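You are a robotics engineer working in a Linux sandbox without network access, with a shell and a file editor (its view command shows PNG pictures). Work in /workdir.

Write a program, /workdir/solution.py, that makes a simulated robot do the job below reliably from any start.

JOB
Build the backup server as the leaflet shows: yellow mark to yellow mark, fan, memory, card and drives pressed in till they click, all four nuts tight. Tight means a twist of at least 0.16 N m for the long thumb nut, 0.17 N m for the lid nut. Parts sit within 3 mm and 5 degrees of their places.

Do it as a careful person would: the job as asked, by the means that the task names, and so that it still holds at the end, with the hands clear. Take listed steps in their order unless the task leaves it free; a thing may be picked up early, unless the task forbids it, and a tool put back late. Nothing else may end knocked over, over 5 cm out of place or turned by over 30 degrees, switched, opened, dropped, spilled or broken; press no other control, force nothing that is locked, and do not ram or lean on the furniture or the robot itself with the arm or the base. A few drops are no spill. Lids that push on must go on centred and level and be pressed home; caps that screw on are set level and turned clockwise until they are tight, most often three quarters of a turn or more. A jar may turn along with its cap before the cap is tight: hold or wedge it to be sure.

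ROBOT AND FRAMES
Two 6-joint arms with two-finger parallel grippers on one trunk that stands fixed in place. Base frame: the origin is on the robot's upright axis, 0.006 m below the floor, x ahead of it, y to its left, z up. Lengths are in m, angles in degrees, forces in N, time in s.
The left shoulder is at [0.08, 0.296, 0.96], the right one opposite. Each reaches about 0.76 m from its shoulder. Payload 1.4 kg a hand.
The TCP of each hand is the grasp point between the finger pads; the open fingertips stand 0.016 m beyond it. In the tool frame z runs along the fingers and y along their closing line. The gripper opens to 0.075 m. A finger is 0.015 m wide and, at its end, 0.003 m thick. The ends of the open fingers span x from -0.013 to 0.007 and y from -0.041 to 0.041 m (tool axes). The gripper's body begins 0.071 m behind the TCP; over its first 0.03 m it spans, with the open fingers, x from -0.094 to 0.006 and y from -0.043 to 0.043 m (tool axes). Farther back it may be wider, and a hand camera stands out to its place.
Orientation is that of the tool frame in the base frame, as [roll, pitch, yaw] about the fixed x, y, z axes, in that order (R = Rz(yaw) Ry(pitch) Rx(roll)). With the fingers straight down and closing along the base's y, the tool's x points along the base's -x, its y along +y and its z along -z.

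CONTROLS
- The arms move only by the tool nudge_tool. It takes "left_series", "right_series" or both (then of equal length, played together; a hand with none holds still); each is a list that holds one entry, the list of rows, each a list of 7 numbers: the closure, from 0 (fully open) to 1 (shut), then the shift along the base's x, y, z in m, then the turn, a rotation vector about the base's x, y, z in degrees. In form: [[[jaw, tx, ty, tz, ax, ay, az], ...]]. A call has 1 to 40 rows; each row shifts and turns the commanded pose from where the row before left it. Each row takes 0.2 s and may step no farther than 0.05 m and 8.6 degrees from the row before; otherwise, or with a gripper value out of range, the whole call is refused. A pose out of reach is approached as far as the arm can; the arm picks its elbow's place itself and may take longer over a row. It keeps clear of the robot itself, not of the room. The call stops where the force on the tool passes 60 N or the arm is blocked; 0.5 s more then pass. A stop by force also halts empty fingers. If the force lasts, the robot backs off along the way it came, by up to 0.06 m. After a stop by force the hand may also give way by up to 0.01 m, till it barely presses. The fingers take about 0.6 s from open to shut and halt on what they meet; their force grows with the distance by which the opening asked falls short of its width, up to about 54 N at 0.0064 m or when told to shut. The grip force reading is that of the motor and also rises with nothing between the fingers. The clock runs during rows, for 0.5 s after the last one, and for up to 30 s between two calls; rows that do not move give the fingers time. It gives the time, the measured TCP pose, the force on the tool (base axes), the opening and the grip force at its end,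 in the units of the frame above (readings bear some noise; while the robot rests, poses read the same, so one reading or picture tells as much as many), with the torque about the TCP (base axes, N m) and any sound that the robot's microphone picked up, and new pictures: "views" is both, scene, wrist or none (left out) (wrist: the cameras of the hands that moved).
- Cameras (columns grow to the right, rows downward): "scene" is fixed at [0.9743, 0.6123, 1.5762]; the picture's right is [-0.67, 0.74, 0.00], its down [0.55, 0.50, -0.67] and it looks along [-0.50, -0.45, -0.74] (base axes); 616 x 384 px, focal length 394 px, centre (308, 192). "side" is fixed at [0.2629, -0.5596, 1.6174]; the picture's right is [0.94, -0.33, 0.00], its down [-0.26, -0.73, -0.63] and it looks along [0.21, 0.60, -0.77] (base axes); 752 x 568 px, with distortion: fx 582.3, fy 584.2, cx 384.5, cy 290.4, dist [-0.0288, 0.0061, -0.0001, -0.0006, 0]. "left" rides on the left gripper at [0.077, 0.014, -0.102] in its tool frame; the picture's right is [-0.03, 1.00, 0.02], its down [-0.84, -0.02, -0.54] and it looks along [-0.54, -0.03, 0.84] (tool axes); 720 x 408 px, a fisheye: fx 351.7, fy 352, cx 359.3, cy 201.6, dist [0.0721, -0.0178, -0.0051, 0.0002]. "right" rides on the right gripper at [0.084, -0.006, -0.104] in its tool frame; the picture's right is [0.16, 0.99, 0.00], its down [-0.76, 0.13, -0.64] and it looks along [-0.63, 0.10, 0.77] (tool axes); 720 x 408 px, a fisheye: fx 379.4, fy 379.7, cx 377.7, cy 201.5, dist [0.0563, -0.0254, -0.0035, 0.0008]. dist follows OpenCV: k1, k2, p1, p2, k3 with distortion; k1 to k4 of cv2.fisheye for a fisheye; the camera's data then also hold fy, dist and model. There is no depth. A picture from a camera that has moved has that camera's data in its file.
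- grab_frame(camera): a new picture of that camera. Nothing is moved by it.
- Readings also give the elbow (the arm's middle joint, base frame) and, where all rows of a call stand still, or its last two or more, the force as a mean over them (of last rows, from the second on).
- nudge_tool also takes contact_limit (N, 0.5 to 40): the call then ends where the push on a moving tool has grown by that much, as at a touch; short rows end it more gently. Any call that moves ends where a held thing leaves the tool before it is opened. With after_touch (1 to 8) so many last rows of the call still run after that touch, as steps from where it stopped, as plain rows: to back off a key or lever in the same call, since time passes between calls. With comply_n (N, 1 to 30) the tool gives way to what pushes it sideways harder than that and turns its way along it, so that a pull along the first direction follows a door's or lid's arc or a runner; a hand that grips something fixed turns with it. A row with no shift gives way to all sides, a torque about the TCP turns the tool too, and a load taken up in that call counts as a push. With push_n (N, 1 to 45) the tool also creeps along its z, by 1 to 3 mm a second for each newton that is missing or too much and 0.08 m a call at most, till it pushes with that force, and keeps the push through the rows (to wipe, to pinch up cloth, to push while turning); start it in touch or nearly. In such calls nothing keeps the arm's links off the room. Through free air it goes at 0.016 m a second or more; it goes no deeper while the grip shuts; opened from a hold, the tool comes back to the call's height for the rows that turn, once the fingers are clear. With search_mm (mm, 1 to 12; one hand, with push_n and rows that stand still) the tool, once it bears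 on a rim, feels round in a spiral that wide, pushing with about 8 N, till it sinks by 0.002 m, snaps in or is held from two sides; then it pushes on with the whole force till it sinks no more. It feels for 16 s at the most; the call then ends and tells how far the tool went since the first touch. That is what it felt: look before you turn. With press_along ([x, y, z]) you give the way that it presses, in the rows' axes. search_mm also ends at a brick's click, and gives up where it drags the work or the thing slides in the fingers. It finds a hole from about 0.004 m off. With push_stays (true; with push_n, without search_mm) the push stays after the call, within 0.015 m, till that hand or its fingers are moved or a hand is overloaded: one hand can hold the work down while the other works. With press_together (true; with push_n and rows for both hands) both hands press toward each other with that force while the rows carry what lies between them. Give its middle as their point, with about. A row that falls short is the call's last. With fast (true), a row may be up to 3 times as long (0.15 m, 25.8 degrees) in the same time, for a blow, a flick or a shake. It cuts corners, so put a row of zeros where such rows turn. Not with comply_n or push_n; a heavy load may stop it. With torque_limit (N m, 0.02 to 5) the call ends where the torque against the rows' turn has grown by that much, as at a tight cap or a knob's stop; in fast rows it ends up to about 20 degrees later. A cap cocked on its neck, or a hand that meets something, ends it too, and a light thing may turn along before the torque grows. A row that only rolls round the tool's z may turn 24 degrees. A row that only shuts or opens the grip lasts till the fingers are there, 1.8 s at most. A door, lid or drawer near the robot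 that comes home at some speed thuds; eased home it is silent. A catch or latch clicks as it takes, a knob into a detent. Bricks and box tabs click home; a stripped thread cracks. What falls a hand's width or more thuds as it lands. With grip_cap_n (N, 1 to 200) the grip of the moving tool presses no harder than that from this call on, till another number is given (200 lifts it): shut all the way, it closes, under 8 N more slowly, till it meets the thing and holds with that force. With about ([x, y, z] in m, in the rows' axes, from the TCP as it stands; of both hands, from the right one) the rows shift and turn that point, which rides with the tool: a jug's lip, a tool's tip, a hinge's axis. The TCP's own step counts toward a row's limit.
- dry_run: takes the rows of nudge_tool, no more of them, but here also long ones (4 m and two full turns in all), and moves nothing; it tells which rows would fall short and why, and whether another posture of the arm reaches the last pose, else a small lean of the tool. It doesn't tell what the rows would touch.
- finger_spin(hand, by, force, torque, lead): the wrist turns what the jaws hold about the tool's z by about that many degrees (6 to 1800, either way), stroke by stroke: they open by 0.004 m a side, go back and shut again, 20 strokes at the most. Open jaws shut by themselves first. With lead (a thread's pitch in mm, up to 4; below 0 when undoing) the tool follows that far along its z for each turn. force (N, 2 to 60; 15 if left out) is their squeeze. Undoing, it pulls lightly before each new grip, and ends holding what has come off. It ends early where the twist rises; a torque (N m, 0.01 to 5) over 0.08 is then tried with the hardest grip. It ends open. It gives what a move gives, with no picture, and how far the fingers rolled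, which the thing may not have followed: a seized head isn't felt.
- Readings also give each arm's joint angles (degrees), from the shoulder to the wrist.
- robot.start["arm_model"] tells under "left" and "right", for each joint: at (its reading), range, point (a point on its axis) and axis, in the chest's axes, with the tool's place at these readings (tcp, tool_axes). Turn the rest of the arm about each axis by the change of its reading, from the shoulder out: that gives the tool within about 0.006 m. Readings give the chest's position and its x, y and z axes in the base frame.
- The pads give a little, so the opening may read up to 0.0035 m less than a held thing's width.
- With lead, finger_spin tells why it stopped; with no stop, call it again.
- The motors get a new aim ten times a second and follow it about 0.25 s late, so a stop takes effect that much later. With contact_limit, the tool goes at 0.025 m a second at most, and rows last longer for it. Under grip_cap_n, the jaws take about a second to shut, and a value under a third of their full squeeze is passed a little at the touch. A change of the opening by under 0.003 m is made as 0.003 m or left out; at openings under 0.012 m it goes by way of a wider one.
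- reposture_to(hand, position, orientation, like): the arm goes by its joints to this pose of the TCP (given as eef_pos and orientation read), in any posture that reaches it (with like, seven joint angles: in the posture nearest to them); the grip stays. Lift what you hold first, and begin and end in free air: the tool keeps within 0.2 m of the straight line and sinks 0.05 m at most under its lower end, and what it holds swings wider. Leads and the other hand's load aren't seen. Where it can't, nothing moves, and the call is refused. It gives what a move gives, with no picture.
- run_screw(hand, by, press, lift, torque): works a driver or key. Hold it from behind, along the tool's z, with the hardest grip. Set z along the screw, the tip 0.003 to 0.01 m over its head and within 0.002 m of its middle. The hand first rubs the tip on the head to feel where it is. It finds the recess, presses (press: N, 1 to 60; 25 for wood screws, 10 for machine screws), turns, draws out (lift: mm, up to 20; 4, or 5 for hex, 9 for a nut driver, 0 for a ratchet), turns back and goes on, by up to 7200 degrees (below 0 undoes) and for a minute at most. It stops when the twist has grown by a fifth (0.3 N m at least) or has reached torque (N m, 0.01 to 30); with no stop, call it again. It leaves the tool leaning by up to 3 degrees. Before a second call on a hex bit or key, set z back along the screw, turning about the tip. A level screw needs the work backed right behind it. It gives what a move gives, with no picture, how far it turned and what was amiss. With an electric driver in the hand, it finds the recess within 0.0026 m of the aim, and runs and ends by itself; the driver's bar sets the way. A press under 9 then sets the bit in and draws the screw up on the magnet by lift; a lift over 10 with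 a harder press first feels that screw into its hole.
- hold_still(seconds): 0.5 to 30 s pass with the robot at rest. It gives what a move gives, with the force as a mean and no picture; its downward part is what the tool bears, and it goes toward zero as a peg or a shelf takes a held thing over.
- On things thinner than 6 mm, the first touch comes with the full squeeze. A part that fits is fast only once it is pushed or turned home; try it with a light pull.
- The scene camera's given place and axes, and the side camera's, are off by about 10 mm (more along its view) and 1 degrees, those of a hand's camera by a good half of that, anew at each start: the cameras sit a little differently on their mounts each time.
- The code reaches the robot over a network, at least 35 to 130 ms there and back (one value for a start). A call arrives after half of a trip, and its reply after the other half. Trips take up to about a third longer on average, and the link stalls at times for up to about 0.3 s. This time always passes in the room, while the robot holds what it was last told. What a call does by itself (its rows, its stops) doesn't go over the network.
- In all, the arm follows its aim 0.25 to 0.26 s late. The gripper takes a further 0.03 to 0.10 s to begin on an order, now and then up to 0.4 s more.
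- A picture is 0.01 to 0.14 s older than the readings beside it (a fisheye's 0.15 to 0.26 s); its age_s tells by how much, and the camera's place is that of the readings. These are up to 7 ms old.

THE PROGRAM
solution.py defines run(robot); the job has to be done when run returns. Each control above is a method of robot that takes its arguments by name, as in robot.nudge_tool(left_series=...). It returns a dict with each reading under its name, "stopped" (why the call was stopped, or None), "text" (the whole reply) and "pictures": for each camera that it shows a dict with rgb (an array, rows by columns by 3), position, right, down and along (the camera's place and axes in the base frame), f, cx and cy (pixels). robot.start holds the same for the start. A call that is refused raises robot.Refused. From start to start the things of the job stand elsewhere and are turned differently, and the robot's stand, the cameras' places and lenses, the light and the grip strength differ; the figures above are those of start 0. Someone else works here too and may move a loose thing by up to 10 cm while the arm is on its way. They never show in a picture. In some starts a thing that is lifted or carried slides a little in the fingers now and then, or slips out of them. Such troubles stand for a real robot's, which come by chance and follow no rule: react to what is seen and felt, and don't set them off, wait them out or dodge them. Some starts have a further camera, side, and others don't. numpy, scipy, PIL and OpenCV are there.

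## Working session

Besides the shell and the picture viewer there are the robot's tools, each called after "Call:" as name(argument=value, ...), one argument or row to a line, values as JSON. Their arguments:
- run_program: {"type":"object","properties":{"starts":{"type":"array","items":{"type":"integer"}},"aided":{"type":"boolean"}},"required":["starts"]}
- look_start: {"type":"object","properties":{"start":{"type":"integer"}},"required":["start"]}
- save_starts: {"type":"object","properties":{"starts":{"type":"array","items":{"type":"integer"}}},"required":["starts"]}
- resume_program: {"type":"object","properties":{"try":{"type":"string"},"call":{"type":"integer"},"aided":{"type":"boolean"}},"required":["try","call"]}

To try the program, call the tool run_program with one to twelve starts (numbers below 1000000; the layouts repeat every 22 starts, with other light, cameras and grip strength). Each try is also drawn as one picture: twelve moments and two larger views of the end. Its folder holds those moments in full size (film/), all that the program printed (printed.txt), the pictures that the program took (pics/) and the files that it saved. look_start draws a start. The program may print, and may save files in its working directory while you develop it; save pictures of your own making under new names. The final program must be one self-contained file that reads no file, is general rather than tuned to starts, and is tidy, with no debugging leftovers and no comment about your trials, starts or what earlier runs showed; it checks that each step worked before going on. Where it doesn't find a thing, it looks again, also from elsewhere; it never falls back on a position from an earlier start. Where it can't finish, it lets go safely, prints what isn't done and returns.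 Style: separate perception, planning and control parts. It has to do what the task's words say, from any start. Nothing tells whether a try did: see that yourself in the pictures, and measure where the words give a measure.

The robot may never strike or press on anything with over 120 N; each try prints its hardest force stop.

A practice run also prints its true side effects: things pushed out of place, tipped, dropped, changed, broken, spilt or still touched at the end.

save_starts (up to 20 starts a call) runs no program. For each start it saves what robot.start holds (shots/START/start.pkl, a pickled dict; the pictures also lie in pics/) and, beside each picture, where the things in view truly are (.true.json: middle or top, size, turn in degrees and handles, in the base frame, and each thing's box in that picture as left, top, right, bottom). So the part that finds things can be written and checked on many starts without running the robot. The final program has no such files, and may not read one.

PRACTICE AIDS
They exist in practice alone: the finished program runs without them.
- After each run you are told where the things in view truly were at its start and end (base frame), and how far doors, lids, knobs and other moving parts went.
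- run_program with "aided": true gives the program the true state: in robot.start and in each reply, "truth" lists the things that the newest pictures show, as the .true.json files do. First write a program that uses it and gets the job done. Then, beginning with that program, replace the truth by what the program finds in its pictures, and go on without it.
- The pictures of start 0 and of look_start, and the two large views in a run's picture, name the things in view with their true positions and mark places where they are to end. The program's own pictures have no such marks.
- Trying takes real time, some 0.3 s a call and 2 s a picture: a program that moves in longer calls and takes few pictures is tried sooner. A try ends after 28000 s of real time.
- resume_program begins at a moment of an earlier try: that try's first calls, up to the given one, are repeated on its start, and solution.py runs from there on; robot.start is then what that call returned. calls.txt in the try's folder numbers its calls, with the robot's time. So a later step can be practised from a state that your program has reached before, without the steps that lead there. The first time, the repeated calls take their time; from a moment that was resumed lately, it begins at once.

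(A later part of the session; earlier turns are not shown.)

```bash
cd /workdir; cat src/c_view.py src/b_models.py
```

```text
# =============================================================================
# Perception: pictures, and models fitted to their edges
# =============================================================================

# Brightness, red against green and yellow against blue, from red, green and blue.
OPPONENT = np.array([(0.577, 0.577, 0.577), (1.4, -1.4, 0), (0.8, 0.8, -1.6)], np.float32)
FICKLE = np.isin(np.arange(len(PALETTE)), (STEEL, FINGER, ROOM))

Body = namedtuple('Body', 'model pose scale')
Outline = namedtuple('Outline', 'points lines pixels across colours share')
Fit = namedtuple('Fit', 'pose information score share count')


class View:
    """One picture of a hand camera, with its fisheye lens. Bodies are given in the camera's axes."""

    def __init__(self, picture):
        self.rgb = picture['rgb']
        self.size = np.array(self.rgb.shape[1::-1])
        self.focal = np.array([picture['f'], picture.get('fy', picture['f'])])
        self.centre = np.array([picture['cx'], picture['cy']]) - 0.5
        self.angles = np.linspace(0, 1.45, 200)
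        terms = sum(k * self.angles ** (2 * n + 2) for n, k in enumerate(picture['dist'][:4]))
        self.radii = np.maximum.accumulate(self.angles * (1 + terms))

    @cached_property
    def image(self):
        return cv2.transform(cv2.GaussianBlur(self.rgb.astype(np.float32), (0, 0), 0.7), OPPONENT)

    def project(self, points):
        off = norm(points[..., :2]) + 1e-12
        radius = np.interp(np.arctan2(off, points[..., 2]), self.angles, self.radii)
        return self.centre + self.focal * points[..., :2] * (radius / off)[..., None]

    def rays(self, pixels):
        flat = (pixels - self.centre) / self.focal
        radius = norm(flat) + 1e-12
        angle = np.interp(radius, self.radii, self.angles)
        return np.concatenate([flat * (np.sin(angle) / radius)[..., None], np.cos(angle)[..., None]], -1)

    def inside(self, pixels, margin=2):
        framed = ((pixels > margin) & (pixels < self.size - 1 - margin)).all(-1)
        return framed & (norm(pixels - self.centre) < 355 - margin)

    def flow(self, points, origin):
        """How the points' pixels move (2 x 6 each) with a step about the origin."""
        slopes = (self.project(points[:, None] + 1e-5 * np.eye(3)) - self.project(points)[:, None]) / 1e-5
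        return slopes.swapaxes(1, 2) @ lever(points - origin)

    def grid(self, stride):
        columns, rows = np.meshgrid(*(np.arange(stride / 2 - 0.5, n, stride) for n in self.size))
        return np.stack([columns, rows], -1)

    def covered(self, bodies, stride=6):
        """A mask of the pixels that show the bodies or lie right beside them."""
        grid = self.grid(stride)
        hit = np.isfinite(cast(bodies, self.rays(grid.reshape(-1, 2)))[0]).reshape(grid.shape[:2])
        return cv2.resize(hit.astype(np.float32), tuple(self.size)) > 0.1


def sample(image, pixels, outside=None):
    """The image's values at pixels (rows by columns by 2), interpolated."""
    border = dict(borderMode=cv2.BORDER_REPLICATE) if outside is None else dict(borderValue=(outside,) * 4)
    return cv2.remap(image, pixels.astype(np.float32, copy=False), None, cv2.INTER_LINEAR, **border)


def cast(bodies, rays):
    """Depth, colour, body and solid that each ray from the origin meets first."""
    depth, colour = np.full(len(rays), np.inf), np.full(len(rays), ROOM)
    owner, solid = np.full(len(rays), -1), np.zeros(len(rays), int)
    for index, (model, pose, scale) in enumerate(bodies):
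        middle = carry(pose, model.middle * scale)
        near = np.flatnonzero(middle @ middle - np.maximum(rays @ middle, 0) ** 2 < (model.radius * scale) ** 2)
        if len(near):
            reach, which = model.cast(-pose[:3, 3] @ pose[:3, :3] / scale, rays[near] @ pose[:3, :3])
            first = reach * scale < depth[near]
            near, which = near[first], which[first]
            depth[near], colour[near], owner[near], solid[near] = reach[first] * scale, model.colours[which], index, which
    return depth, colour, owner, solid


def ground(bodies, points):
    """The height of the bodies' topmost surface over or under each point."""
    eye = np.array([0.5, 0, 20])
    rays = unit(points.reshape(-1, 3) - eye)
    depth = cast([body._replace(pose=shift(*-eye) @ body.pose) for body in bodies], rays)[0]
    return np.maximum(eye[2] + depth * rays[:, 2], 0).reshape(points.shape[:-1])


def outline(view, body, others, most, offsets, margin=4, creases=False):
    """Points on the body's visible edges, and the colours that belong at these pixel offsets across them."""
    model, pose, scale = body
    eye = -pose[:3, 3] @ pose[:3, :3] / scale
    facing = np.einsum('nfk,nk->nf', model.normals, eye - model.points) > 0
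    sharp = creases & (np.einsum('nk,nk->n', model.normals[:, 0], model.normals[:, 1]) < 0.5)
    chosen = np.flatnonzero(facing.any(1) & (sharp | ~facing.all(1)))
    inside = view.inside(view.project(carry(pose, model.points[chosen] * scale)), margin)
    chosen = chosen[inside][:most]
    points = carry(pose, model.points[chosen] * scale)
    pixels = view.project(points)
    across = unit(view.project(points + 1e-4 * model.tangents[chosen] @ pose[:3, :3].T) - pixels)[:, ::-1] * (1, -1)
    out = view.project(points + 1e-4 * model.normals[chosen].sum(1) @ pose[:3, :3].T) - pixels
    across *= np.where((across * out).sum(1) < 0, -1, 1)[:, None]
    steps = np.outer(offsets, (-1, 1))
    rays = view.rays(pixels + steps[:, :, None, None] * across)
    depth, colour, owner, solid = (a.reshape(rays.shape[:3]) for a in cast([body] + others, rays.reshape(-1, 3)))
    own = ((owner[0] == 0) & (solid[0] == model.owners[chosen])).any(0)
    hidden = (depth[0] < norm(points) - 8 * MM) & ((owner[0] != 0) | (solid[0] != model.owners[chosen]))
    folded = creases & (facing[chosen].all(1) | (abs(np.minimum(depth[0, 0], 9) - depth[0, 1]) > 8 * MM))
    shown = own & ~hidden.any(0) & (folded | (colour[0, 0] != colour[0, 1]))
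    share = inside.mean() * (1 - (hidden & (owner[0] != 0)).any(0).sum() / max(len(chosen), 1))
    chosen = chosen[shown]
    return Outline(model.points[chosen] * scale, model.lines[chosen], pixels[shown], across[shown], colour[:, :, shown], share)


def expected_change(colours):
    """The direction in which the colour changes across edges, and where it can't be told."""
    change = (PALETTE[colours[1]] - PALETTE[colours[0]]) @ OPPONENT.T
    return unit(change), FICKLE[colours].any(0) | (norm(change) < 45)


def likeness(image, pixels, reach, colours):
    """How much the image looks like the expected edges (0 to 1), for each row of trial pixels."""
    change = sample(image, pixels + reach, np.nan) - sample(image, pixels - reach, np.nan)
    direction, unknown = expected_change(colours)
    size = np.sqrt(np.einsum('tnk,tnk->tn', change, change))
    along = np.where(unknown, 0.85 * size, np.einsum('tnk,nk->tn', change, direction))
    agreement = np.nan_to_num(np.maximum(along / (size + 8), 0), nan=0.5)
    return np.square(agreement) @ balance(colours)


def balance(colours):
    """Weights for edge points, summing to 1, that let the rarer pairs of colours count for more."""
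    pair = colours.min(0) * len(PALETTE) + colours.max(0)
    weights = (colours[0] != colours[1]) / np.sqrt(np.bincount(pair)[pair] + 0.05 * len(pair))
    return (weights / (weights.sum() + 1e-9)).astype(np.float32)


def rough_fit(view, body, others, hand, covariance):
    """The pose, within its doubt, at which the body's edges look best, found by narrowing random trials."""
    offsets = (1.5, 2.5, 4, 6.5, 10)
    edges = outline(view, body, others, 260, offsets, margin=-25)
    if len(edges.pixels) < 12:
        return body.pose
    root = np.linalg.cholesky(covariance)
    flow = view.flow(carry(body.pose, edges.points), body.pose[:3, 3]).reshape(-1, 6) @ root
    spreads, modes = np.linalg.svd(flow / np.sqrt(len(edges.pixels)), full_matrices=False)[1:]
    if spreads[0] < 1.5:
        return body.pose
    flow = (modes @ flow.T).astype(np.float32)
    random = np.random.default_rng(0)
    best = np.zeros((1, 6))
    first = np.searchsorted(offsets[:-1], min(spreads[0] / 2, edges.pixels.std(0).max() / 2))
    for level in [*range(first, -1, -1), 0]:
        scatter = np.minimum(1.0, offsets[level] / spreads) if len(best) > 1 else 1.3
        count = int(np.clip(np.prod(1 + spreads / offsets[level]) * 25, 200, 3000)) if len(best) == 1 else 300
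        trials = np.vstack([best, np.resize(best, (count, 6)) + scatter * random.standard_normal((count, 6))])
        pixels = edges.pixels.astype(np.float32) + (trials.astype(np.float32) @ flow).reshape(len(trials), -1, 2)
        reach = (offsets[level] * edges.across).astype(np.float32)
        scores = likeness(hand, pixels, reach, edges.colours[level]) - 0.002 * np.square(trials).sum(1)
        best = trials[np.argsort(-scores)[:15]]
    return stepped(body.pose, root @ (best[0] @ modes))


def nearest_edges(view, edges, reach):
    """For each outline point the offset (px) of the likeliest edge across it, and whether there is one."""
    steps = np.arange(-reach - 2, reach + 3.0)
    lines = edges.pixels[:, None] + edges.across[:, None] * steps[:, None]
    along = 1.5 * edges.across[:, None, ::-1] * (1, -1)
    profiles = sum(sample(view.image, lines + k * along) for k in (-1, 0, 1)) / 3
    slopes = (profiles[:, 2:] - profiles[:, :-2]) / 2
    direction, unknown = expected_change(edges.colours[0])
    size = norm(slopes)
    before, here, after = size[:, :-2], size[:, 1:-1], size[:, 2:]
    fitting = unknown[:, None] | (np.einsum('nsk,nk->ns', slopes[:, 1:-1], direction) > 0.3 * here)
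    merit = ((here >= after) & (here > before) & (here > 2.5) & fitting) * np.sqrt(here)
    best = np.arange(len(size)), (merit * np.exp(-np.square(steps[2:-2] / reach))).argmax(1)
    fraction = 0.5 * (before - after)[best] / ((before + after - 2 * here)[best] - 1e-9)
    lighter = slopes[:, 1:-1, 0][best] / (here[best] + 1e-9)
    return steps[2:-2][best[1]] + np.clip(fraction, -0.5, 0.5), merit[best] > 0, lighter


def fine_fit(view, body, others, expected, covariance):
    """Draws the body onto the nearest edges.

    Further unknowns take up the glow of light into dark, and how far the edges, all together and each
    by itself, lie from where the model has them.
    """
    pose = body.pose
    slack = 0.3 * MM * view.focal[0] / norm(carry(pose, body.model.middle))
    for reach in 4 + int(slack), 2 + int(slack):
        edges = outline(view, body._replace(pose=pose), others, 700, (1.2, 2.5), creases=True)
        clean = (edges.colours[0] == edges.colours[1]).all(0)
        if clean.sum() < 12:
            return Fit(pose, np.zeros((6, 6)), 0.0, 0.0, 0)
        edges = Outline(*(a[clean] for a in edges[:4]), edges.colours[:, :, clean], edges.share)
        offsets, found, lighter = nearest_edges(view, edges, reach)
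        slopes = np.einsum('nk,nkj->nj', edges.across, view.flow(carry(pose, edges.points), pose[:3, 3]))
        lines = edges.lines[:, None] == np.unique(edges.lines)
        slopes = np.c_[slopes, 0.25 * lighter, np.full(len(found), slack), lines * np.hypot(slack, 0.15)]
        prior, so_far, step = np.eye(slopes.shape[1]), np.zeros(slopes.shape[1]), np.zeros(slopes.shape[1])
        prior[:6, :6], so_far[:6] = inverse(covariance), step_between(expected, pose)
        for tolerance in np.geomspace(reach * 0.6, np.hypot(0.8, slack), 6):
            misses = offsets - slopes[:, :8] @ step[:8]
            weights = found / np.square(1 + np.square(misses / tolerance)) / 0.7 ** 2
            information = slopes.T @ (slopes * weights[:, None]) + prior
            step = np.linalg.solve(information, slopes.T @ (weights * offsets) - prior @ so_far)
        pose = stepped(pose, step)
    information = inverse(inverse(information)[:6, :6]) - prior[:6, :6]
    score = (found & (abs(offsets - slopes[:, :8] @ step[:8]) < np.hypot(1.0, slack))) @ balance(edges.colours[0])
    return Fit(pose, information, float(score), edges.share, int((np.diff(edges.colours[0], axis=0) != 0).sum()))


# =============================================================================
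# The things of the job: their shapes in mm at the nominal size, and their seats
# =============================================================================

BLACK, GREEN, YELLOW, GOLD, BRASS, STEEL, WHITE, RED, BLUE, PURPLE, GREY, FINGER, WOOD, TABLE, ROOM = range(15)
PALETTE = np.array([
    (30, 30, 32), (15, 75, 40), (170, 150, 25), (130, 105, 35), (100, 75, 20),
    (130, 130, 135), (165, 165, 160), (115, 15, 10), (15, 35, 90), (70, 45, 130),
    (95, 100, 110), (70, 70, 72), (110, 80, 45), (60, 80, 100), (80, 80, 80)], np.float32)

# A place where two fingers can hold a thing: its middle and the width there (mm), the closing line,
# how far the fingertips may reach past the middle (mm, best first), and how much worse than others it is.
Pinch = namedtuple('Pinch', 'middle width line bites cost', defaults=[0.0])
FACES = np.array([np.eye(4), turn(Y, 90), turn(Y, -90), turn(X, 90), turn(X, -90), turn(X, 180)])


class Kind:
    """A sort of thing: its shape, the turns about z that leave it the same, and where it can be held."""

    def __init__(self, name, solids, twins=(0,), pinches=(), spacing=2.0):
        self.name = name
        self.model = Model(solids, spacing)
        self.twins = np.array([turn(Z, angle) for angle in twins])
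        self.round = len(twins) > 4
        self.pinches = [Pinch(*pinch) for pinch in pinches]

    def apart(self, a, b):
        """The angle between two poses of such a thing, taking its twins as the same."""
        if self.round:
            return angle_between(a[:3, 2], b[:3, 2])
        cosines = (np.einsum('ij,nij->n', a[:3, :3], (b @ self.twins)[:, :3, :3]) - 1) / 2
        return np.degrees(np.arccos(np.clip(cosines.max(), -1, 1)))

    @cached_property
    def ways_to_lie(self):
        """The turns with which it can rest on a level top, every 15 degrees."""
        ways = []
        for face, yaw in pairs(FACES, range(0, 360, 15)):
            *base, height = np.ptp(carry(face, self.model.corners), axis=0)
            way = turn(Z, yaw) @ face
            if (face[2, 2] > 0.9 or height < 4 * min(base)) and all(self.apart(way, known) > 1 for known in ways):
                ways.append(way)
        return ways


def corner_mark(x, y, legs, z):
    return prism([(x, y), (x + legs, y), (x, y + legs)], (z, z + 0.1), YELLOW)


def frame_solids():
    solids = [box(130, 98, (2, 7), BLACK), box((-114, 54), 75, (7, 11.4), BLACK), box((-114, 54), 75, (11.4, 12), GREEN),
              corner_mark(-56, -36, 14.2, 12), box((-42.35, 2.35), 22.35, (12, 18), BLACK),
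              box((-36, -4), 16, (18, 18.1), GOLD), box((-107.1, -98.9), 20.3, (12, 19.1), BLACK)]
    for a in SIDES:
        solids += [box((-42.35, 2.35), (a * 19.3, a * 22.35), (18, 19.5), BLACK),
                   box((-20 + a * 19.3, -20 + a * 22.35), 19.3, (18, 19.5), BLACK),
                   cylinder(-20 + a * 44, 0, 4, (12, 22), STEEL), cylinder(-20 + a * 44, 0, 2.5, (22, 37.2), STEEL),
                   box((-86.8, 46.8), (a * 55.9, a * 64.1), (12, 19.1), BLACK),
                   box((-107, -99), (a * 20.3, a * 27.3), (12, 22.1), BLACK if a > 0 else YELLOW)]
    for a, b in pairs(SIDES, SIDES):
        solids += [cylinder(-20 + a * 56, b * 34, 3.9, (12, 19.9), STEEL),
                   box((-20 + a * 66.8, -20 + a * 73.7), (b * 56, b * 64), (12, 22.1), BLACK if a > 0 else YELLOW),
                   cylinder(a * 120, b * 88, 4.9, (7, 96), BRASS),
                   cylinder(a * 120, b * 88, 2.45, (96, 109.6 if a == b else 103), STEEL)]
    for x, a in pairs((72, 102), SIDES):
        solids.append(box((x - 8, x + 8), (a * 50.5, a * 54), (7, 42), BLACK))
        solids += [box((x + b * 5.1, x + b * 8), (a * 42.2, a * 50.5), (7, 42), BLACK) for b in SIDES]
    return solids


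def sink_solids():
    solids = [box(28, 28, (1, 21), STEEL)]
    for a in SIDES:
        solids += [box((a * 28, a * 53.6), 10.9, (1, 4.2), STEEL), cylinder(a * 44, 0, 3, (4.2, 4.3), BLACK),
                   box((a * 25.5, a * 28), 28, (21, 25), STEEL)]
        solids += [box((a * 15.3, a * 25.5), (b * 25.5, b * 28), (21, 25), STEEL) for b in SIDES]
    return solids


def fan_solids():
    solids = [box(24.9, 24.9, (0, 9), BLACK), cylinder(0, 0, 10.2, (14.7, 14.8), WHITE),
              cylinder(0, 0, 10.2, (9, 14.7), WHITE, plain=True)]
    for a in SIDES:
        solids += [box(24.9, (a * 23.3, a * 24.9), (9, 14.7), BLACK), box((a * 23.3, a * 24.9), 23.3, (9, 14.7), BLACK)]
    return solids


def lid_solids():
    solids = [box(130, 98, (0.9, 4), WHITE), box(45.3, 6.5, (17.8, 30), BLACK)]
    for a in SIDES:
        solids.append(box((a * 34.5, a * 45.3), 5.6, (4, 17.8), BLACK))
        solids += [box((x - 1.75, x + 1.75), (a * 33.2, a * 76.8), (4, 4.1), BLACK, plain=abs(x) < 90) for x in range(-90, 91, 10)]
    return solids


def parts_board_solids():
    solids = [box(120, 150, (0, 8), WOOD), box((-95, -73), (-117, -95), (8, 16), WOOD, plain=True)]
    racks = (-40, 45, 1.2, 6), (0, 45, 1.2, 6), (40, 12, 1.3, 8), (82, 35, 5.4, 20), (124, 35, 5.4, 20)
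    for (y, span, gap, height), a, b in pairs(racks, SIDES, SIDES):
        x = -35 + a * span
        solids.append(box((x - 4, x + 4), (y + b * gap, y + b * (gap + 4.3)), (8, 8 + height), WOOD, plain=True))
    return solids


ANY_TURN = range(0, 360, 20)
FRAME = Kind('server frame', frame_solids(), spacing=2.5,
             pinches=[((a * 120, b * 88, 72), 10, turn(Z, yaw)[:3, 0], [10])
                      for a, b, yaw in pairs(SIDES, SIDES, range(0, 180, 30))])
PARTS_BOARD = Kind('parts board', parts_board_solids(), (0, 180), [((-84, -106, 13), 22, line, [4.5]) for line in (X, Y)], 4)
LID_BOARD = Kind('lid board', [box(110, 160, (0, 8.3), WOOD)], (0, 180), spacing=4)
PROCESSOR = Kind('processor', [box(18.75, 18.75, (0.8, 2.6), GREEN), box(15, 15, (2.6, 4.3), GREEN),
                               box(15, 15, (4.3, 4.4), WHITE), corner_mark(-15, -15, 12.2, 4.4)],
                 pinches=[((0, 0, 2), 37.5, line, [3]) for line in (X, Y)], spacing=1.5)
SINK = Kind('heat sink', sink_solids(), (0, 180), [((0, 0, 14), 56, Y, [9, 5]), ((0, 0, 16), 56, X, [7], 1),
                                                   *(((a * 42, 0, 2), 22, Y, [1], 4) for a in SIDES)])
THUMB_NUT = Kind('long thumb nut', [cylinder(0, 0, 7.9, (0, 1.9), RED), cylinder(0, 0, 5.3, (1.9, 29), RED),
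                                    cylinder(0, 0, 8.9, (29, 41.7), RED)],
                 ANY_TURN, [((0, 0, 35), 18, Y, [7]), ((0, 0, 15.5), 10.5, Y, [5], 0.5)], spacing=1.2)
FAN = Kind('processor fan', fan_solids(), (0, 90, 180, 270),
           [((x, 0, 9), 50, Y, [5, 2], abs(x) / 8) for x in (0, -16, 16)], spacing=1.5)
MEMORY = Kind('memory module', [box(66.5, 0.75, (0, 9), GOLD), box((-52, 66.3), 3.15, (9, 33), BLUE),
                                box((-66.3, -52), 3.15, (9, 33), YELLOW)],
              pinches=[*(((x, 0, 22), 6.5, Y, [9], abs(x) / 30) for x in (0, -24, 24, -54, 54)), ((0, 0, 16.5), 33, Z, [2], 3)])
CARD = Kind('network card', [box(0.8, 20, (0, 10.5), GOLD), box(0.8, (-24, 40.1), (10.5, 55.1), GREEN),
                             box(6, (-12, 22), (26.4, 53), BLACK), box(6.9, (-40.1, -24), (16.1, 55), YELLOW)],
            pinches=[((0, 2, 44), 12, X, [11]), ((0, -33, 36), 14, X, [6], 1.5), ((0, -33, 35.5), 39, Z, [4], 2)],
            spacing=1.5)
DRIVE = Kind('backup drive', [box(4.75, 50.2, (0, 70), GREY), box(4.85, 35.2, (27.8, 53.3), WHITE),
                              box(4.85, 35.2, (53.3, 63.1), PURPLE)],
             (0, 180), [((0, y, 58), 9.5, X, [12, 4], abs(y) / 20) for y in (0, -36, 36)])
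LID = Kind('server lid', lid_solids(), (0, 180), [((x, 0, 23), 13, Y, [11], abs(x) / 8) for x in (0, -36, 36)], spacing=4)
LID_NUT = Kind('lid nut', [cylinder(0, 0, 7.3, (0, 5), BRASS), cylinder(0, 0, 11, (5, 16.7), BRASS)],
               ANY_TURN, [((0, 0, 11), 22, Y, [6])], spacing=1.2)

# Where a part belongs in the frame (mm); how far above that it can first touch, and below which height it
# has surely entered; whether it clicks; and, where it goes into a slot, the way from its middle to its end.
Seat = namedtuple('Seat', 'kind place depth entered clicks slot', defaults=[False, (0, 0, 0)])
SEATS = [Seat(PROCESSOR, (-20, 0, 18), 2.5, 5),
         Seat(SINK, (-20, 0, 22.4), 14.5, 10),
         *(Seat(THUMB_NUT, (-20 + a * 44, 0, 26.5), 11, 8.3) for a in SIDES),
         Seat(FAN, (-20, 0, 43.4), 4, 2.8, True),
         *(Seat(MEMORY, (-20, a * 60, 13.4), 8.6, 7.3, True, (66.5, 0, 0)) for a in SIDES),
         Seat(CARD, (-103, 0, 13.4), 8.6, 7.3, True, (0, 20, 0)),
         *(Seat(DRIVE, (x, 0, 12), 30, 24, True, (0, 50, 0)) for x in (72, 102)),
         Seat(LID, (0, 0, 96), 13, 3),
         *(Seat(LID_NUT, (a * 120, a * 88, 100), 9.6, 7.5) for a in SIDES)]
STAGES = COOLING, SLOTS, BAYS, CLOSING = SEATS[:5], SEATS[5:8], SEATS[8:10], SEATS[10:]

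FULL_OPENING = 0.075
FINGER_REACH = 16 * MM
PADS, FINGERTIPS = 0.008 * Z, FINGER_REACH * Z
BLADE_CORNERS = np.array([(5.9, 0, 16), (-4.7, 0, 16), (-18.5, 0, 3.7)]) * MM


@lru_cache(maxsize=None)
def hand_model(side, opening):
    """The gripper in the tool's axes, at an opening in mm; the fingers alone show edges."""
    blade = [(5.9, -0.15, 16), (-4.7, -0.15, 16), (5.9, 2.75, 16), (-18.5, 0.35, 3.7),
             (-66.7, 2.8, -55.5), (7.7, 2.8, -55), (7.7, 14.1, -55)]
    rib = [(7.4, 1.7, -15.1), (7.4, 7.75, -15.1), (7.7, 23.5, -53.8), (7.8, 23.5, -61.7),
           (7.8, 3.6, -61.7), (-28.7, 3.6, -61.9), (-28.7, 23.5, -61.9)]
    solids = [Solid([(x, a * (y + opening / 2), z) for x, y, z in corners], FINGER)
              for corners, a in pairs((blade, rib), SIDES)]
    rack = (side * (opening / 2 - 35), side * (opening / 2 + 23))
    return Model(solids + [box((-14, 8), rack, (-80, -62), FINGER, plain=True),
                           box((-94, 7), 43, (-101, -70), FINGER, plain=True),
                           box((-79, -9), 35, (-270, -101), FINGER, plain=True)])
```

```bash
cd /workdir; cat src/g_survey.py src/m_hands.py
```

```text
# =============================================================================
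# Perception: finding the things, first on the charts and then by their edges
# =============================================================================

class Survey:
    """Pictures of the table from many sides; the last reply must be the robot's latest."""

    def __init__(self, scene, replies):
        self.scene = scene
        self.shots = [(reply, arm) for reply, arm in pairs(replies, scene.arms) if arm.name in reply['pictures']]
        greys = {arm: [] for _, arm in self.shots}
        for sight in self.sights():
            fingers = sight.view.covered(sight.as_seen([sight.arm.body()]))[::COARSE, ::COARSE]
            greys[sight.arm].append(tones_of(sight.view)[fingers])
        self.greys = {arm: np.median(np.vstack(tones), axis=0) for arm, tones in greys.items()}
        self.masks = [(sight.view, inverse(sight.arm.camera.pose), sight.view.covered(sight.hands)) for sight in self.sights()]

    def sights(self, indices=None):
        """Takes the arms back, in thought, to each picture in turn."""
        for index in range(len(self.shots)) if indices is None else indices:
            reply, arm = self.shots[index]
            self.scene.read(reply)
            yield Sight(self.scene, arm, reply['pictures'][arm.name])
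        self.scene.read(self.shots[-1][0])

    def best_views(self, thing):
        """The pictures that show a thing, those first that show it largest and whole."""
        points, merits = carry(thing.pose, thing.kind.model.points[:60] * thing.scale), []
        for view, to_camera, hidden in self.masks:
            pixels = view.project(carry(to_camera, points))
            columns, rows = pixels[view.inside(pixels, 8)].astype(int).T
            share = np.sum(~hidden[rows, columns]) / len(points)
            merits.append((share > 0.35) * share ** 2 / norm(carry(to_camera, thing.middle)))
        return np.argsort(merits)[::-1][:np.count_nonzero(merits)]

    def follow(self, thing, pose, leeway, most):
        """Fits a thing to the pictures, from a guess on and the best fits first, and tells how well that went."""
        thing.put(self.scene.table, pose, leeway)
        scores = dict.fromkeys(self.best_views(thing)[:most], 0.0)
        left, bar = list(scores), 0.78
        while left and bar > 0.49:
            for sight, index in zip(self.sights(tuple(left)), tuple(left)):
                fit = sight.fit(thing)
                scores[index] = fit.score * (fit.count > 15 and fit.share > 0.2)
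                if scores[index] > bar and sight.take(thing, fit):
                    left.remove(index)
            bar = min(bar - 0.09, max(scores.values()) - 0.01)
        return sum(sorted(scores.values())[-3:]) / np.clip(np.count_nonzero(list(scores.values())) + 0.4, 1, 3)

    def open_cells(self, *things):
        """The cells of the chart that lie on the table, within reach, and neither under the leaflet nor near these things."""
        scene = self.scene
        cells = (scene.overhang(CHART) < 0) & (norm((abs(CHART) - scene.arms[0].linkage.root)[..., :2]) < 0.78)
        back, aside, _ = np.moveaxis(carry(inverse(scene.leaflet), CHART), -1, 0)
        cells &= (back < 0) | (abs(aside) > 0.2 + back / 2)
        for thing in things:
            cells &= (norm((CHART - thing.middle)[..., :2]) > 0.2) | (not thing.found)
        return cells

    def find_flat(self, top, thing, allowed, leeway, least):
        """Tries a large flat thing where the top view suggests it, and keeps the best if it is good enough."""
        colours, best, where = seen_from_above(thing.kind, thing.scale), least, None
        yaws = range(0, 180, 4) if thing.kind is LID else heading(self.scene.edge[:, 1]) + np.arange(-40, 41, 4)
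        for pose in itertools.islice(top.matches(colours, yaws, allowed), 4):
            pose = self.scene.table.pose @ pose @ shift(z=0.006 * (thing.kind is LID))
            if best < least + 0.25:
                with self.scene.belief.on_trial():
                    score = self.follow(thing, pose, leeway, 5)
                best, where = (score + 0.03, pose) if score > best else (best, where)
        if where is not None:
            self.follow(thing, where, leeway, None)
            top.explain(thing)

    def find_frame(self):
        """Finds the frame in single pictures, as they don't agree before it has shown how the arms truly stand."""
        scene, leeway, greens, trials = self.scene, doubt((12, 12, 0), (0, 0, 3)), [], [(0.55, None)]
        for sight in self.sights():
            sight.fit_fingers()
            greens.append(np.sum((tones_of(sight.view) - self.greys[sight.arm]) @ (0, 1, -0.5) < -0.45))
        if scene.frame.found:
            with scene.belief.on_trial():
                trials.append((self.follow(scene.frame, scene.frame.pose, leeway, 7) + 0.1, scene.frame.pose))
        for index in np.argsort(greens)[:-7:-1]:
            if trials[-1][0] < 0.72:
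                matches = TopView(self, [index]).matches(seen_from_above(FRAME, scene.scale), range(0, 360, 4), self.open_cells())
                pose = scene.table.pose @ next(matches)
                with scene.belief.on_trial():
                    trials.append((self.follow(scene.frame, pose, leeway, 7), pose))
        pose = max(trials, key=lambda trial: trial[0])[1]
        if pose is not None:
            self.follow(scene.frame, pose, leeway, None)

    def find_workplace(self):
        """Finds the table's edge, the leaflet, the lid and the boards round the frame."""
        scene, frame, top = self.scene, self.scene.frame, TopView(self)
        top.explain(frame)
        nearer = norm(CHART) < norm(frame.pose[:2, 3]) - 0.08
        scene.edge = next(top.matches(np.repeat([[WOOD] * 251, [TABLE] * 251], 6, axis=0), np.arange(-60, 60, 0.7), nearer))
        back, aside, _ = np.moveaxis((CHART - frame.middle) @ scene.edge[:3, :3], -1, 0)
        yaws, behind = heading(scene.edge[:, 0]) + np.arange(-24, 25, 3), (back > 0.1) & (abs(aside) < 0.2)
        scene.leaflet = next(top.matches(np.repeat([[TABLE] * 91, [WHITE] * 91], 8, axis=0), yaws, behind))
        self.find_lid(top)
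        for board, other in (scene.board, scene.lid), (scene.lid_board, scene.board):
            self.find_flat(top, board, self.open_cells(frame, other) & (scene.overhang(CHART) < -0.1), ON_TABLE, 0.5)

    def find_lid(self, top):
        self.find_flat(top, self.scene.lid, self.open_cells(), doubt((8, 8, 3), (1.5, 1.5, 3)), 0.7)

    def find_part(self, chart, part):
        """Tries a part at the chart's guesses, and keeps the best if it is good enough."""
        tilt = 1.5 if part.kind.round else 5
        leeway, best, where = doubt((4, 4, 3), (tilt, tilt, 9)), 0.68, None
        for cells in itertools.islice(chart.likely_cells(part.kind), 4):
            for colour_score, pose in chart.guesses(part, cells, 6) if best < 0.85 else []:
                odds = 0.4 * colour_score + 0.04 * (pose[2, 2] - 1) - 0.25 * (pose[2, 2] < -0.5)
                odds -= 0.15 * any(kind is part.kind and norm(place - pose[:3, 3]) < 0.02 for kind, place in self.scene.false_finds)
                if best < 0.88 + odds and colour_score > 0.08:
                    with self.scene.belief.on_trial():
                        score = self.follow(part, pose, leeway, 3)
                        if score + odds > best and not self.scene.clashes(part, 7 * MM * (score > 0.8)):
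                            best, where = score + odds, part.pose
        if where is not None:
            self.follow(part, where, leeway / 4, 6)
            chart.explain(part)

    def find_parts(self):
        """Looks for all the small parts whose places aren't known."""
        chart = ColourChart(self, self.open_cells())
        for part in sorted(self.scene.parts, key=lambda part: (part.kind in (SINK, FAN), -part.kind.model.radius)):
            if not part.found and part.kind is not LID:
                self.find_part(chart, part)

    def load_board(self):
        """Turns the parts board so that its tall racks are by the drives, and lets the parts on it go with it."""
        scene, board = self.scene, self.scene.board
        parts = [part for part in scene.parts if part.parent is scene.table]
        drives_side = sum(carry(inverse(board.pose), part.middle)[1] for part in parts if part.kind is DRIVE)
        if drives_side < 0 and not scene.riders(board):
            board.local = board.local @ turn(Z, 180)
        for part in parts:
            part.ride_on(scene.bearer(part.middle), doubt(0, 0))

    def find_all(self):
        """Checks that the known things are still there, and looks for the others."""
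        scene = self.scene
        self.find_frame()
        if not scene.frame.found or any(arm.load for arm in scene.arms):
            return
        if scene.board.found:
            self.follow(scene.board, scene.board.pose, ON_TABLE, 6)
        else:
            self.find_workplace()
        for part in scene.loose_parts():
            if self.follow(part, part.pose, AT_REST / 9, 5) < (0.45 if part.kind is FAN else 0.55):
                part.parent = None
        if not scene.lid.found:
            self.find_lid(TopView(self))
        self.find_parts()
        if scene.board.found:
            self.load_board()


# =============================================================================
# Control: taking things and letting them go
# =============================================================================

GRIP_FORCES = {PROCESSOR: 12}
PRESSES = 12, 22, 32, 42, 50


class Hands:
    """What the hands can do with the things of the job."""

    def __init__(self, rig):
        self.rig, self.scene = rig, rig.scene

    def park(self, arm):
        pose = polar_pose(arm, -35, 0.25, 0.99)
        if norm(step_between(arm.tool.pose, pose)[:3]) > 0.03:
            self.rig.travel(arm, pose)

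    def watch(self, arm, points):
        """Brings a free hand's camera to where it sees the points, and tells whether there was such a place."""
        for pose in itertools.islice(vantages(self.scene, arm, points), 6):
            with suppress(Setback):
                self.rig.travel(arm, pose, FULL_OPENING)
                return True
        return False

    def view_server(self, arms, *parts):
        """Looks at the server and at parts in or over it, and tells whether they were seen. The server has to be."""
        seen = set(self.rig.look(arms, dict.fromkeys([*self.scene.landmarks(), *parts])))
        if seen.isdisjoint(self.scene.landmarks()):
            raise Lost
        return seen.issuperset(parts)

    def examine(self, arms, part):
        """Looks at a part in the server from where these hands are, or else from better places; tells whether it was seen."""
        seen = []
        with suppress(Lost):
            seen += [self.view_server(arms, part)] if arms else []
        for arm in self.scene.arms:
            if not any(seen) and self.watch(arm, outposts(part)):
                with suppress(Lost):
                    seen.append(self.view_server([arm], part))
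        if not seen:
            raise Lost
        return any(seen)

    def reach_for(self, hold, part):
        """Puts the open fingers round a part, looking on the way."""
        rig, scene, arm, planned = self.rig, self.scene, hold.arm, part.pose @ hold.pose
        rig.travel(arm, planned @ shift(z=-APPROACH), opening_for(hold.width))
        part.loosen(0.05 * AT_REST)
        if part not in rig.look([arm], scene.landmarks_near(part.middle) + [part]) and part in scene.loose_parts():
            scene.lose(part)
            raise Setback(f'the {part.kind.name} is no longer where it was')
        if norm(step_between(planned, part.pose @ hold.pose)[:3]) > 0.018:
            raise Setback(f'the {part.kind.name} has been moved')
        rig.settle(arm, part.pose @ hold.pose @ shift(z=-0.8 * APPROACH), 1.5 * MM, 3)
        rig.settle(arm, part.pose @ hold.pose @ shift(z=-6 * MM), 1.5 * MM, 2)
        rig.look([arm], [part])
        rig.settle(arm, part.pose @ hold.pose, 0.6 * MM, 5)
        if norm(step_between(arm.tool.pose, part.pose @ hold.pose)[:3] * (1, 1, 0.6)) > 5 * MM:
            self.withdraw(arm)
            raise Setback(f'the fingers do not get round the {part.kind.name}')

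    def grip(self, hold, part):
        """Shuts the fingers on a part, and opens them again unless they find it as wide as it should be."""
        arm = hold.arm
        self.rig.shut(arm, GRIP_FORCES.get(part.kind, FULL_GRIP))
        if not max(hold.width - 5 * MM, 1.5 * MM) < arm.opening < hold.width + 2.5 * MM:
            self.rig.open(arm, hold.width + PICK_SPREAD)
            self.withdraw(arm)
            part.loosen(doubt(4, 8))
            raise Setback(f'the fingers have missed the {part.kind.name}')

    def adopt(self, arm, part):
        """Takes it that the part rides in the hand from now on, squared up by the pads."""
        local = squared(part.kind, inverse(arm.tool.pose) @ part.pose)
        part.put(arm.tool, arm.tool.pose @ local, doubt((2.5, 1, 3.5), (1.5, 3, 1)))
        arm.load = part

    def take(self, hold, part):
        self.park(self.scene.other(hold.arm))
        self.reach_for(hold, part)
        self.grip(hold, part)
        self.adopt(hold.arm, part)

    def pick(self, hold, part):
        """Takes a part and lifts it, straight up as far as the arm can."""
        arm = hold.arm
        self.take(hold, part)
        self.rig.lead({arm: [raised(arm, arm.tool.pose, height, 0) for height in (0.012, 0.024, 0.036)]}, 0.007)
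        self.check_load(arm)

    def check_load(self, arm):
        """Sees how the part sits in the fingers, if it still does."""
        part = arm.load
        part.loosen(arm.slip(0.5))
        if not self.rig.look([arm], [part]):
            part.loosen(arm.slip(3))
            self.rig.look([arm], [part])
        if arm.opening < 1.2 * MM:
            arm.load = part.parent = None
            raise Setback(f'the {part.kind.name} has slipped out of the fingers')

    def hand_over(self, arm, taking):
        """Passes the part to the other hand in the air."""
        part, giving = arm.load, present_hold(arm)
        self.park(taking.arm)
        meeting = meeting_pose(self.scene, giving, taking)
        if meeting is None:
            raise Setback('the hands have no room to meet')
        self.rig.travel(arm, meeting @ giving.pose)
        with suppress(Setback):
            self.rig.travel(taking.arm, part.pose @ taking.pose @ shift(z=-2 * APPROACH), taking.width + 2 * PICK_SPREAD)
            self.rig.look(self.scene.arms, [part])
        self.reach_for(taking, part)
        self.grip(taking, part)
        self.let_go(arm, taking.arm.tool, PICK_SPREAD)
        self.adopt(taking.arm, part)
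        self.park(arm)
        self.check_load(taking.arm)

    def set_down(self, arm, rest):
        """Leaves the part in a pose in the open."""
        rig, scene, part = self.rig, self.scene, arm.load
        self.park(scene.other(arm))
        rig.travel(arm, shift(z=0.025) @ rest @ inverse(part.local))
        rig.look([arm], dict.fromkeys(scene.landmarks_near(rest[:3, 3]) + scene.landmarks()))
        self.check_load(arm)
        rig.settle(arm, shift(z=6 * MM) @ rest @ inverse(part.local), MM, 3)
        rig.lead({arm: [shift(z=-3 * MM) @ rest @ inverse(part.local)]}, 0.003)
        rig.lead({arm: [rest @ inverse(part.local)]}, 0.003, -2.5 * Z, part.middle)
        self.let_go(arm, scene.bearer(part.middle), PICK_SPREAD)
        part.put(part.parent, shift(z=rest[2, 3] - part.pose[2, 3]) @ part.pose, doubt((3, 3, 1), 3))
        rig.look([arm], [part])

    def let_go(self, arm, support, spread=RELEASE_SPREAD):
        """Leaves the part to what now bears it."""
        part = arm.load
        self.rig.lead({arm: [arm.tool.pose]})
        part.ride_on(support, doubt(1, 1.5))
        arm.load = None
        self.rig.open(arm, arm.opening + spread + 2 * MM)
        self.withdraw(arm)

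    def slide(self, thing, way):
        """Takes hold of the frame or the parts board, and slides it over the table."""
        rig, holds = self.rig, sliding_holds(self.scene, thing, way)
        arms = [hold.arm for hold in holds]
        for arm in self.scene.arms:
            self.park(arm)
        for arm, grasp, width in holds:
            rig.travel(arm, raised(arm, thing.pose @ grasp @ shift(z=-APPROACH), 0.02), width + 2 * PICK_SPREAD)
            if not rig.look([arm], [thing]) or norm(step_between(way[0], thing.pose)[:3]) > 0.025:
                raise Setback(f'the {thing.kind.name} is no longer where it was')
        for (arm, grasp, _), back in pairs(holds, (0.8 * APPROACH, 0)):
            rig.settle(arm, thing.pose @ grasp @ shift(z=-back), MM, 3)
        try:
            for arm, _, width in holds:
                rig.shut(arm, 25 if len(holds) > 1 else 45)
                if abs(arm.opening - width) > 6 * MM:
                    raise Setback(f'the fingers have missed the {thing.kind.name}')
            moves = swept([thing.pose, *way[1:]]) @ inverse(thing.pose)
            rig.haul({arm: moves @ arm.tool.pose for arm in arms})
            thing.local = inverse(thing.base) @ moves[-1] @ thing.pose
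        finally:
            thing.loosen(ON_TABLE)
            rig.lead({arm: [arm.tool.pose] for arm in arms})
            for arm, _, width in holds:
                rig.open(arm, width + 2 * PICK_SPREAD)
                self.withdraw(arm)
        rig.look(arms, [thing])
        for arm in arms:
            self.park(arm)

    def withdraw(self, arm):
        """Draws the fingers back along their length, as far as the arm can."""
        poses = arm.tool.pose @ np.array([shift(z=-share * APPROACH) for share in (0.4, 0.8, 1.1)])
        poses = poses[:max(1, np.isfinite(strain(arm, poses, 0)).sum())]
        self.rig.lead({arm: poses})
        self.rig.float(arm)
        self.rig.settle(arm, poses[-1], 4 * MM, 2)

    def press_on(self, arm, point):
        """Presses down at a point that the hand or its load touches, harder and harder till something clicks.

        Tells whether the robot itself was in the way of that."""
        rig, pose = self.rig, arm.tool.pose
        with suppress(Setback):
            for force in PRESSES:
                rig.lead({arm: [pose]}, 0.008, -force * Z, point)
                if rig.clicked or rig.fell_short or pose[2, 3] - arm.tool.pose[2, 3] > (10 + 0.2 * force) * MM:
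                    break
        hindered = rig.fell_short and not rig.clicked
        rig.lead({arm: [shift(z=min(arm.tool.pose[2, 3] + 4 * MM - pose[2, 3], 0)) @ pose]}, 0.03)
        return hindered

    def touch(self, hold, part):
        """Stands the shut fingertips on a part."""
        rig, arm = self.rig, hold.arm
        self.park(self.scene.other(arm))
        rig.travel(arm, part.pose @ hold.pose @ shift(z=-0.02), 0.04)
        self.view_server([arm], part)
        rig.shut(arm, FULL_GRIP)
        rig.settle(arm, shift(z=4 * MM) @ part.pose @ hold.pose, MM, 4)
        rig.lead({arm: [shift(z=-3 * MM) @ part.pose @ hold.pose]}, 0.003)
```

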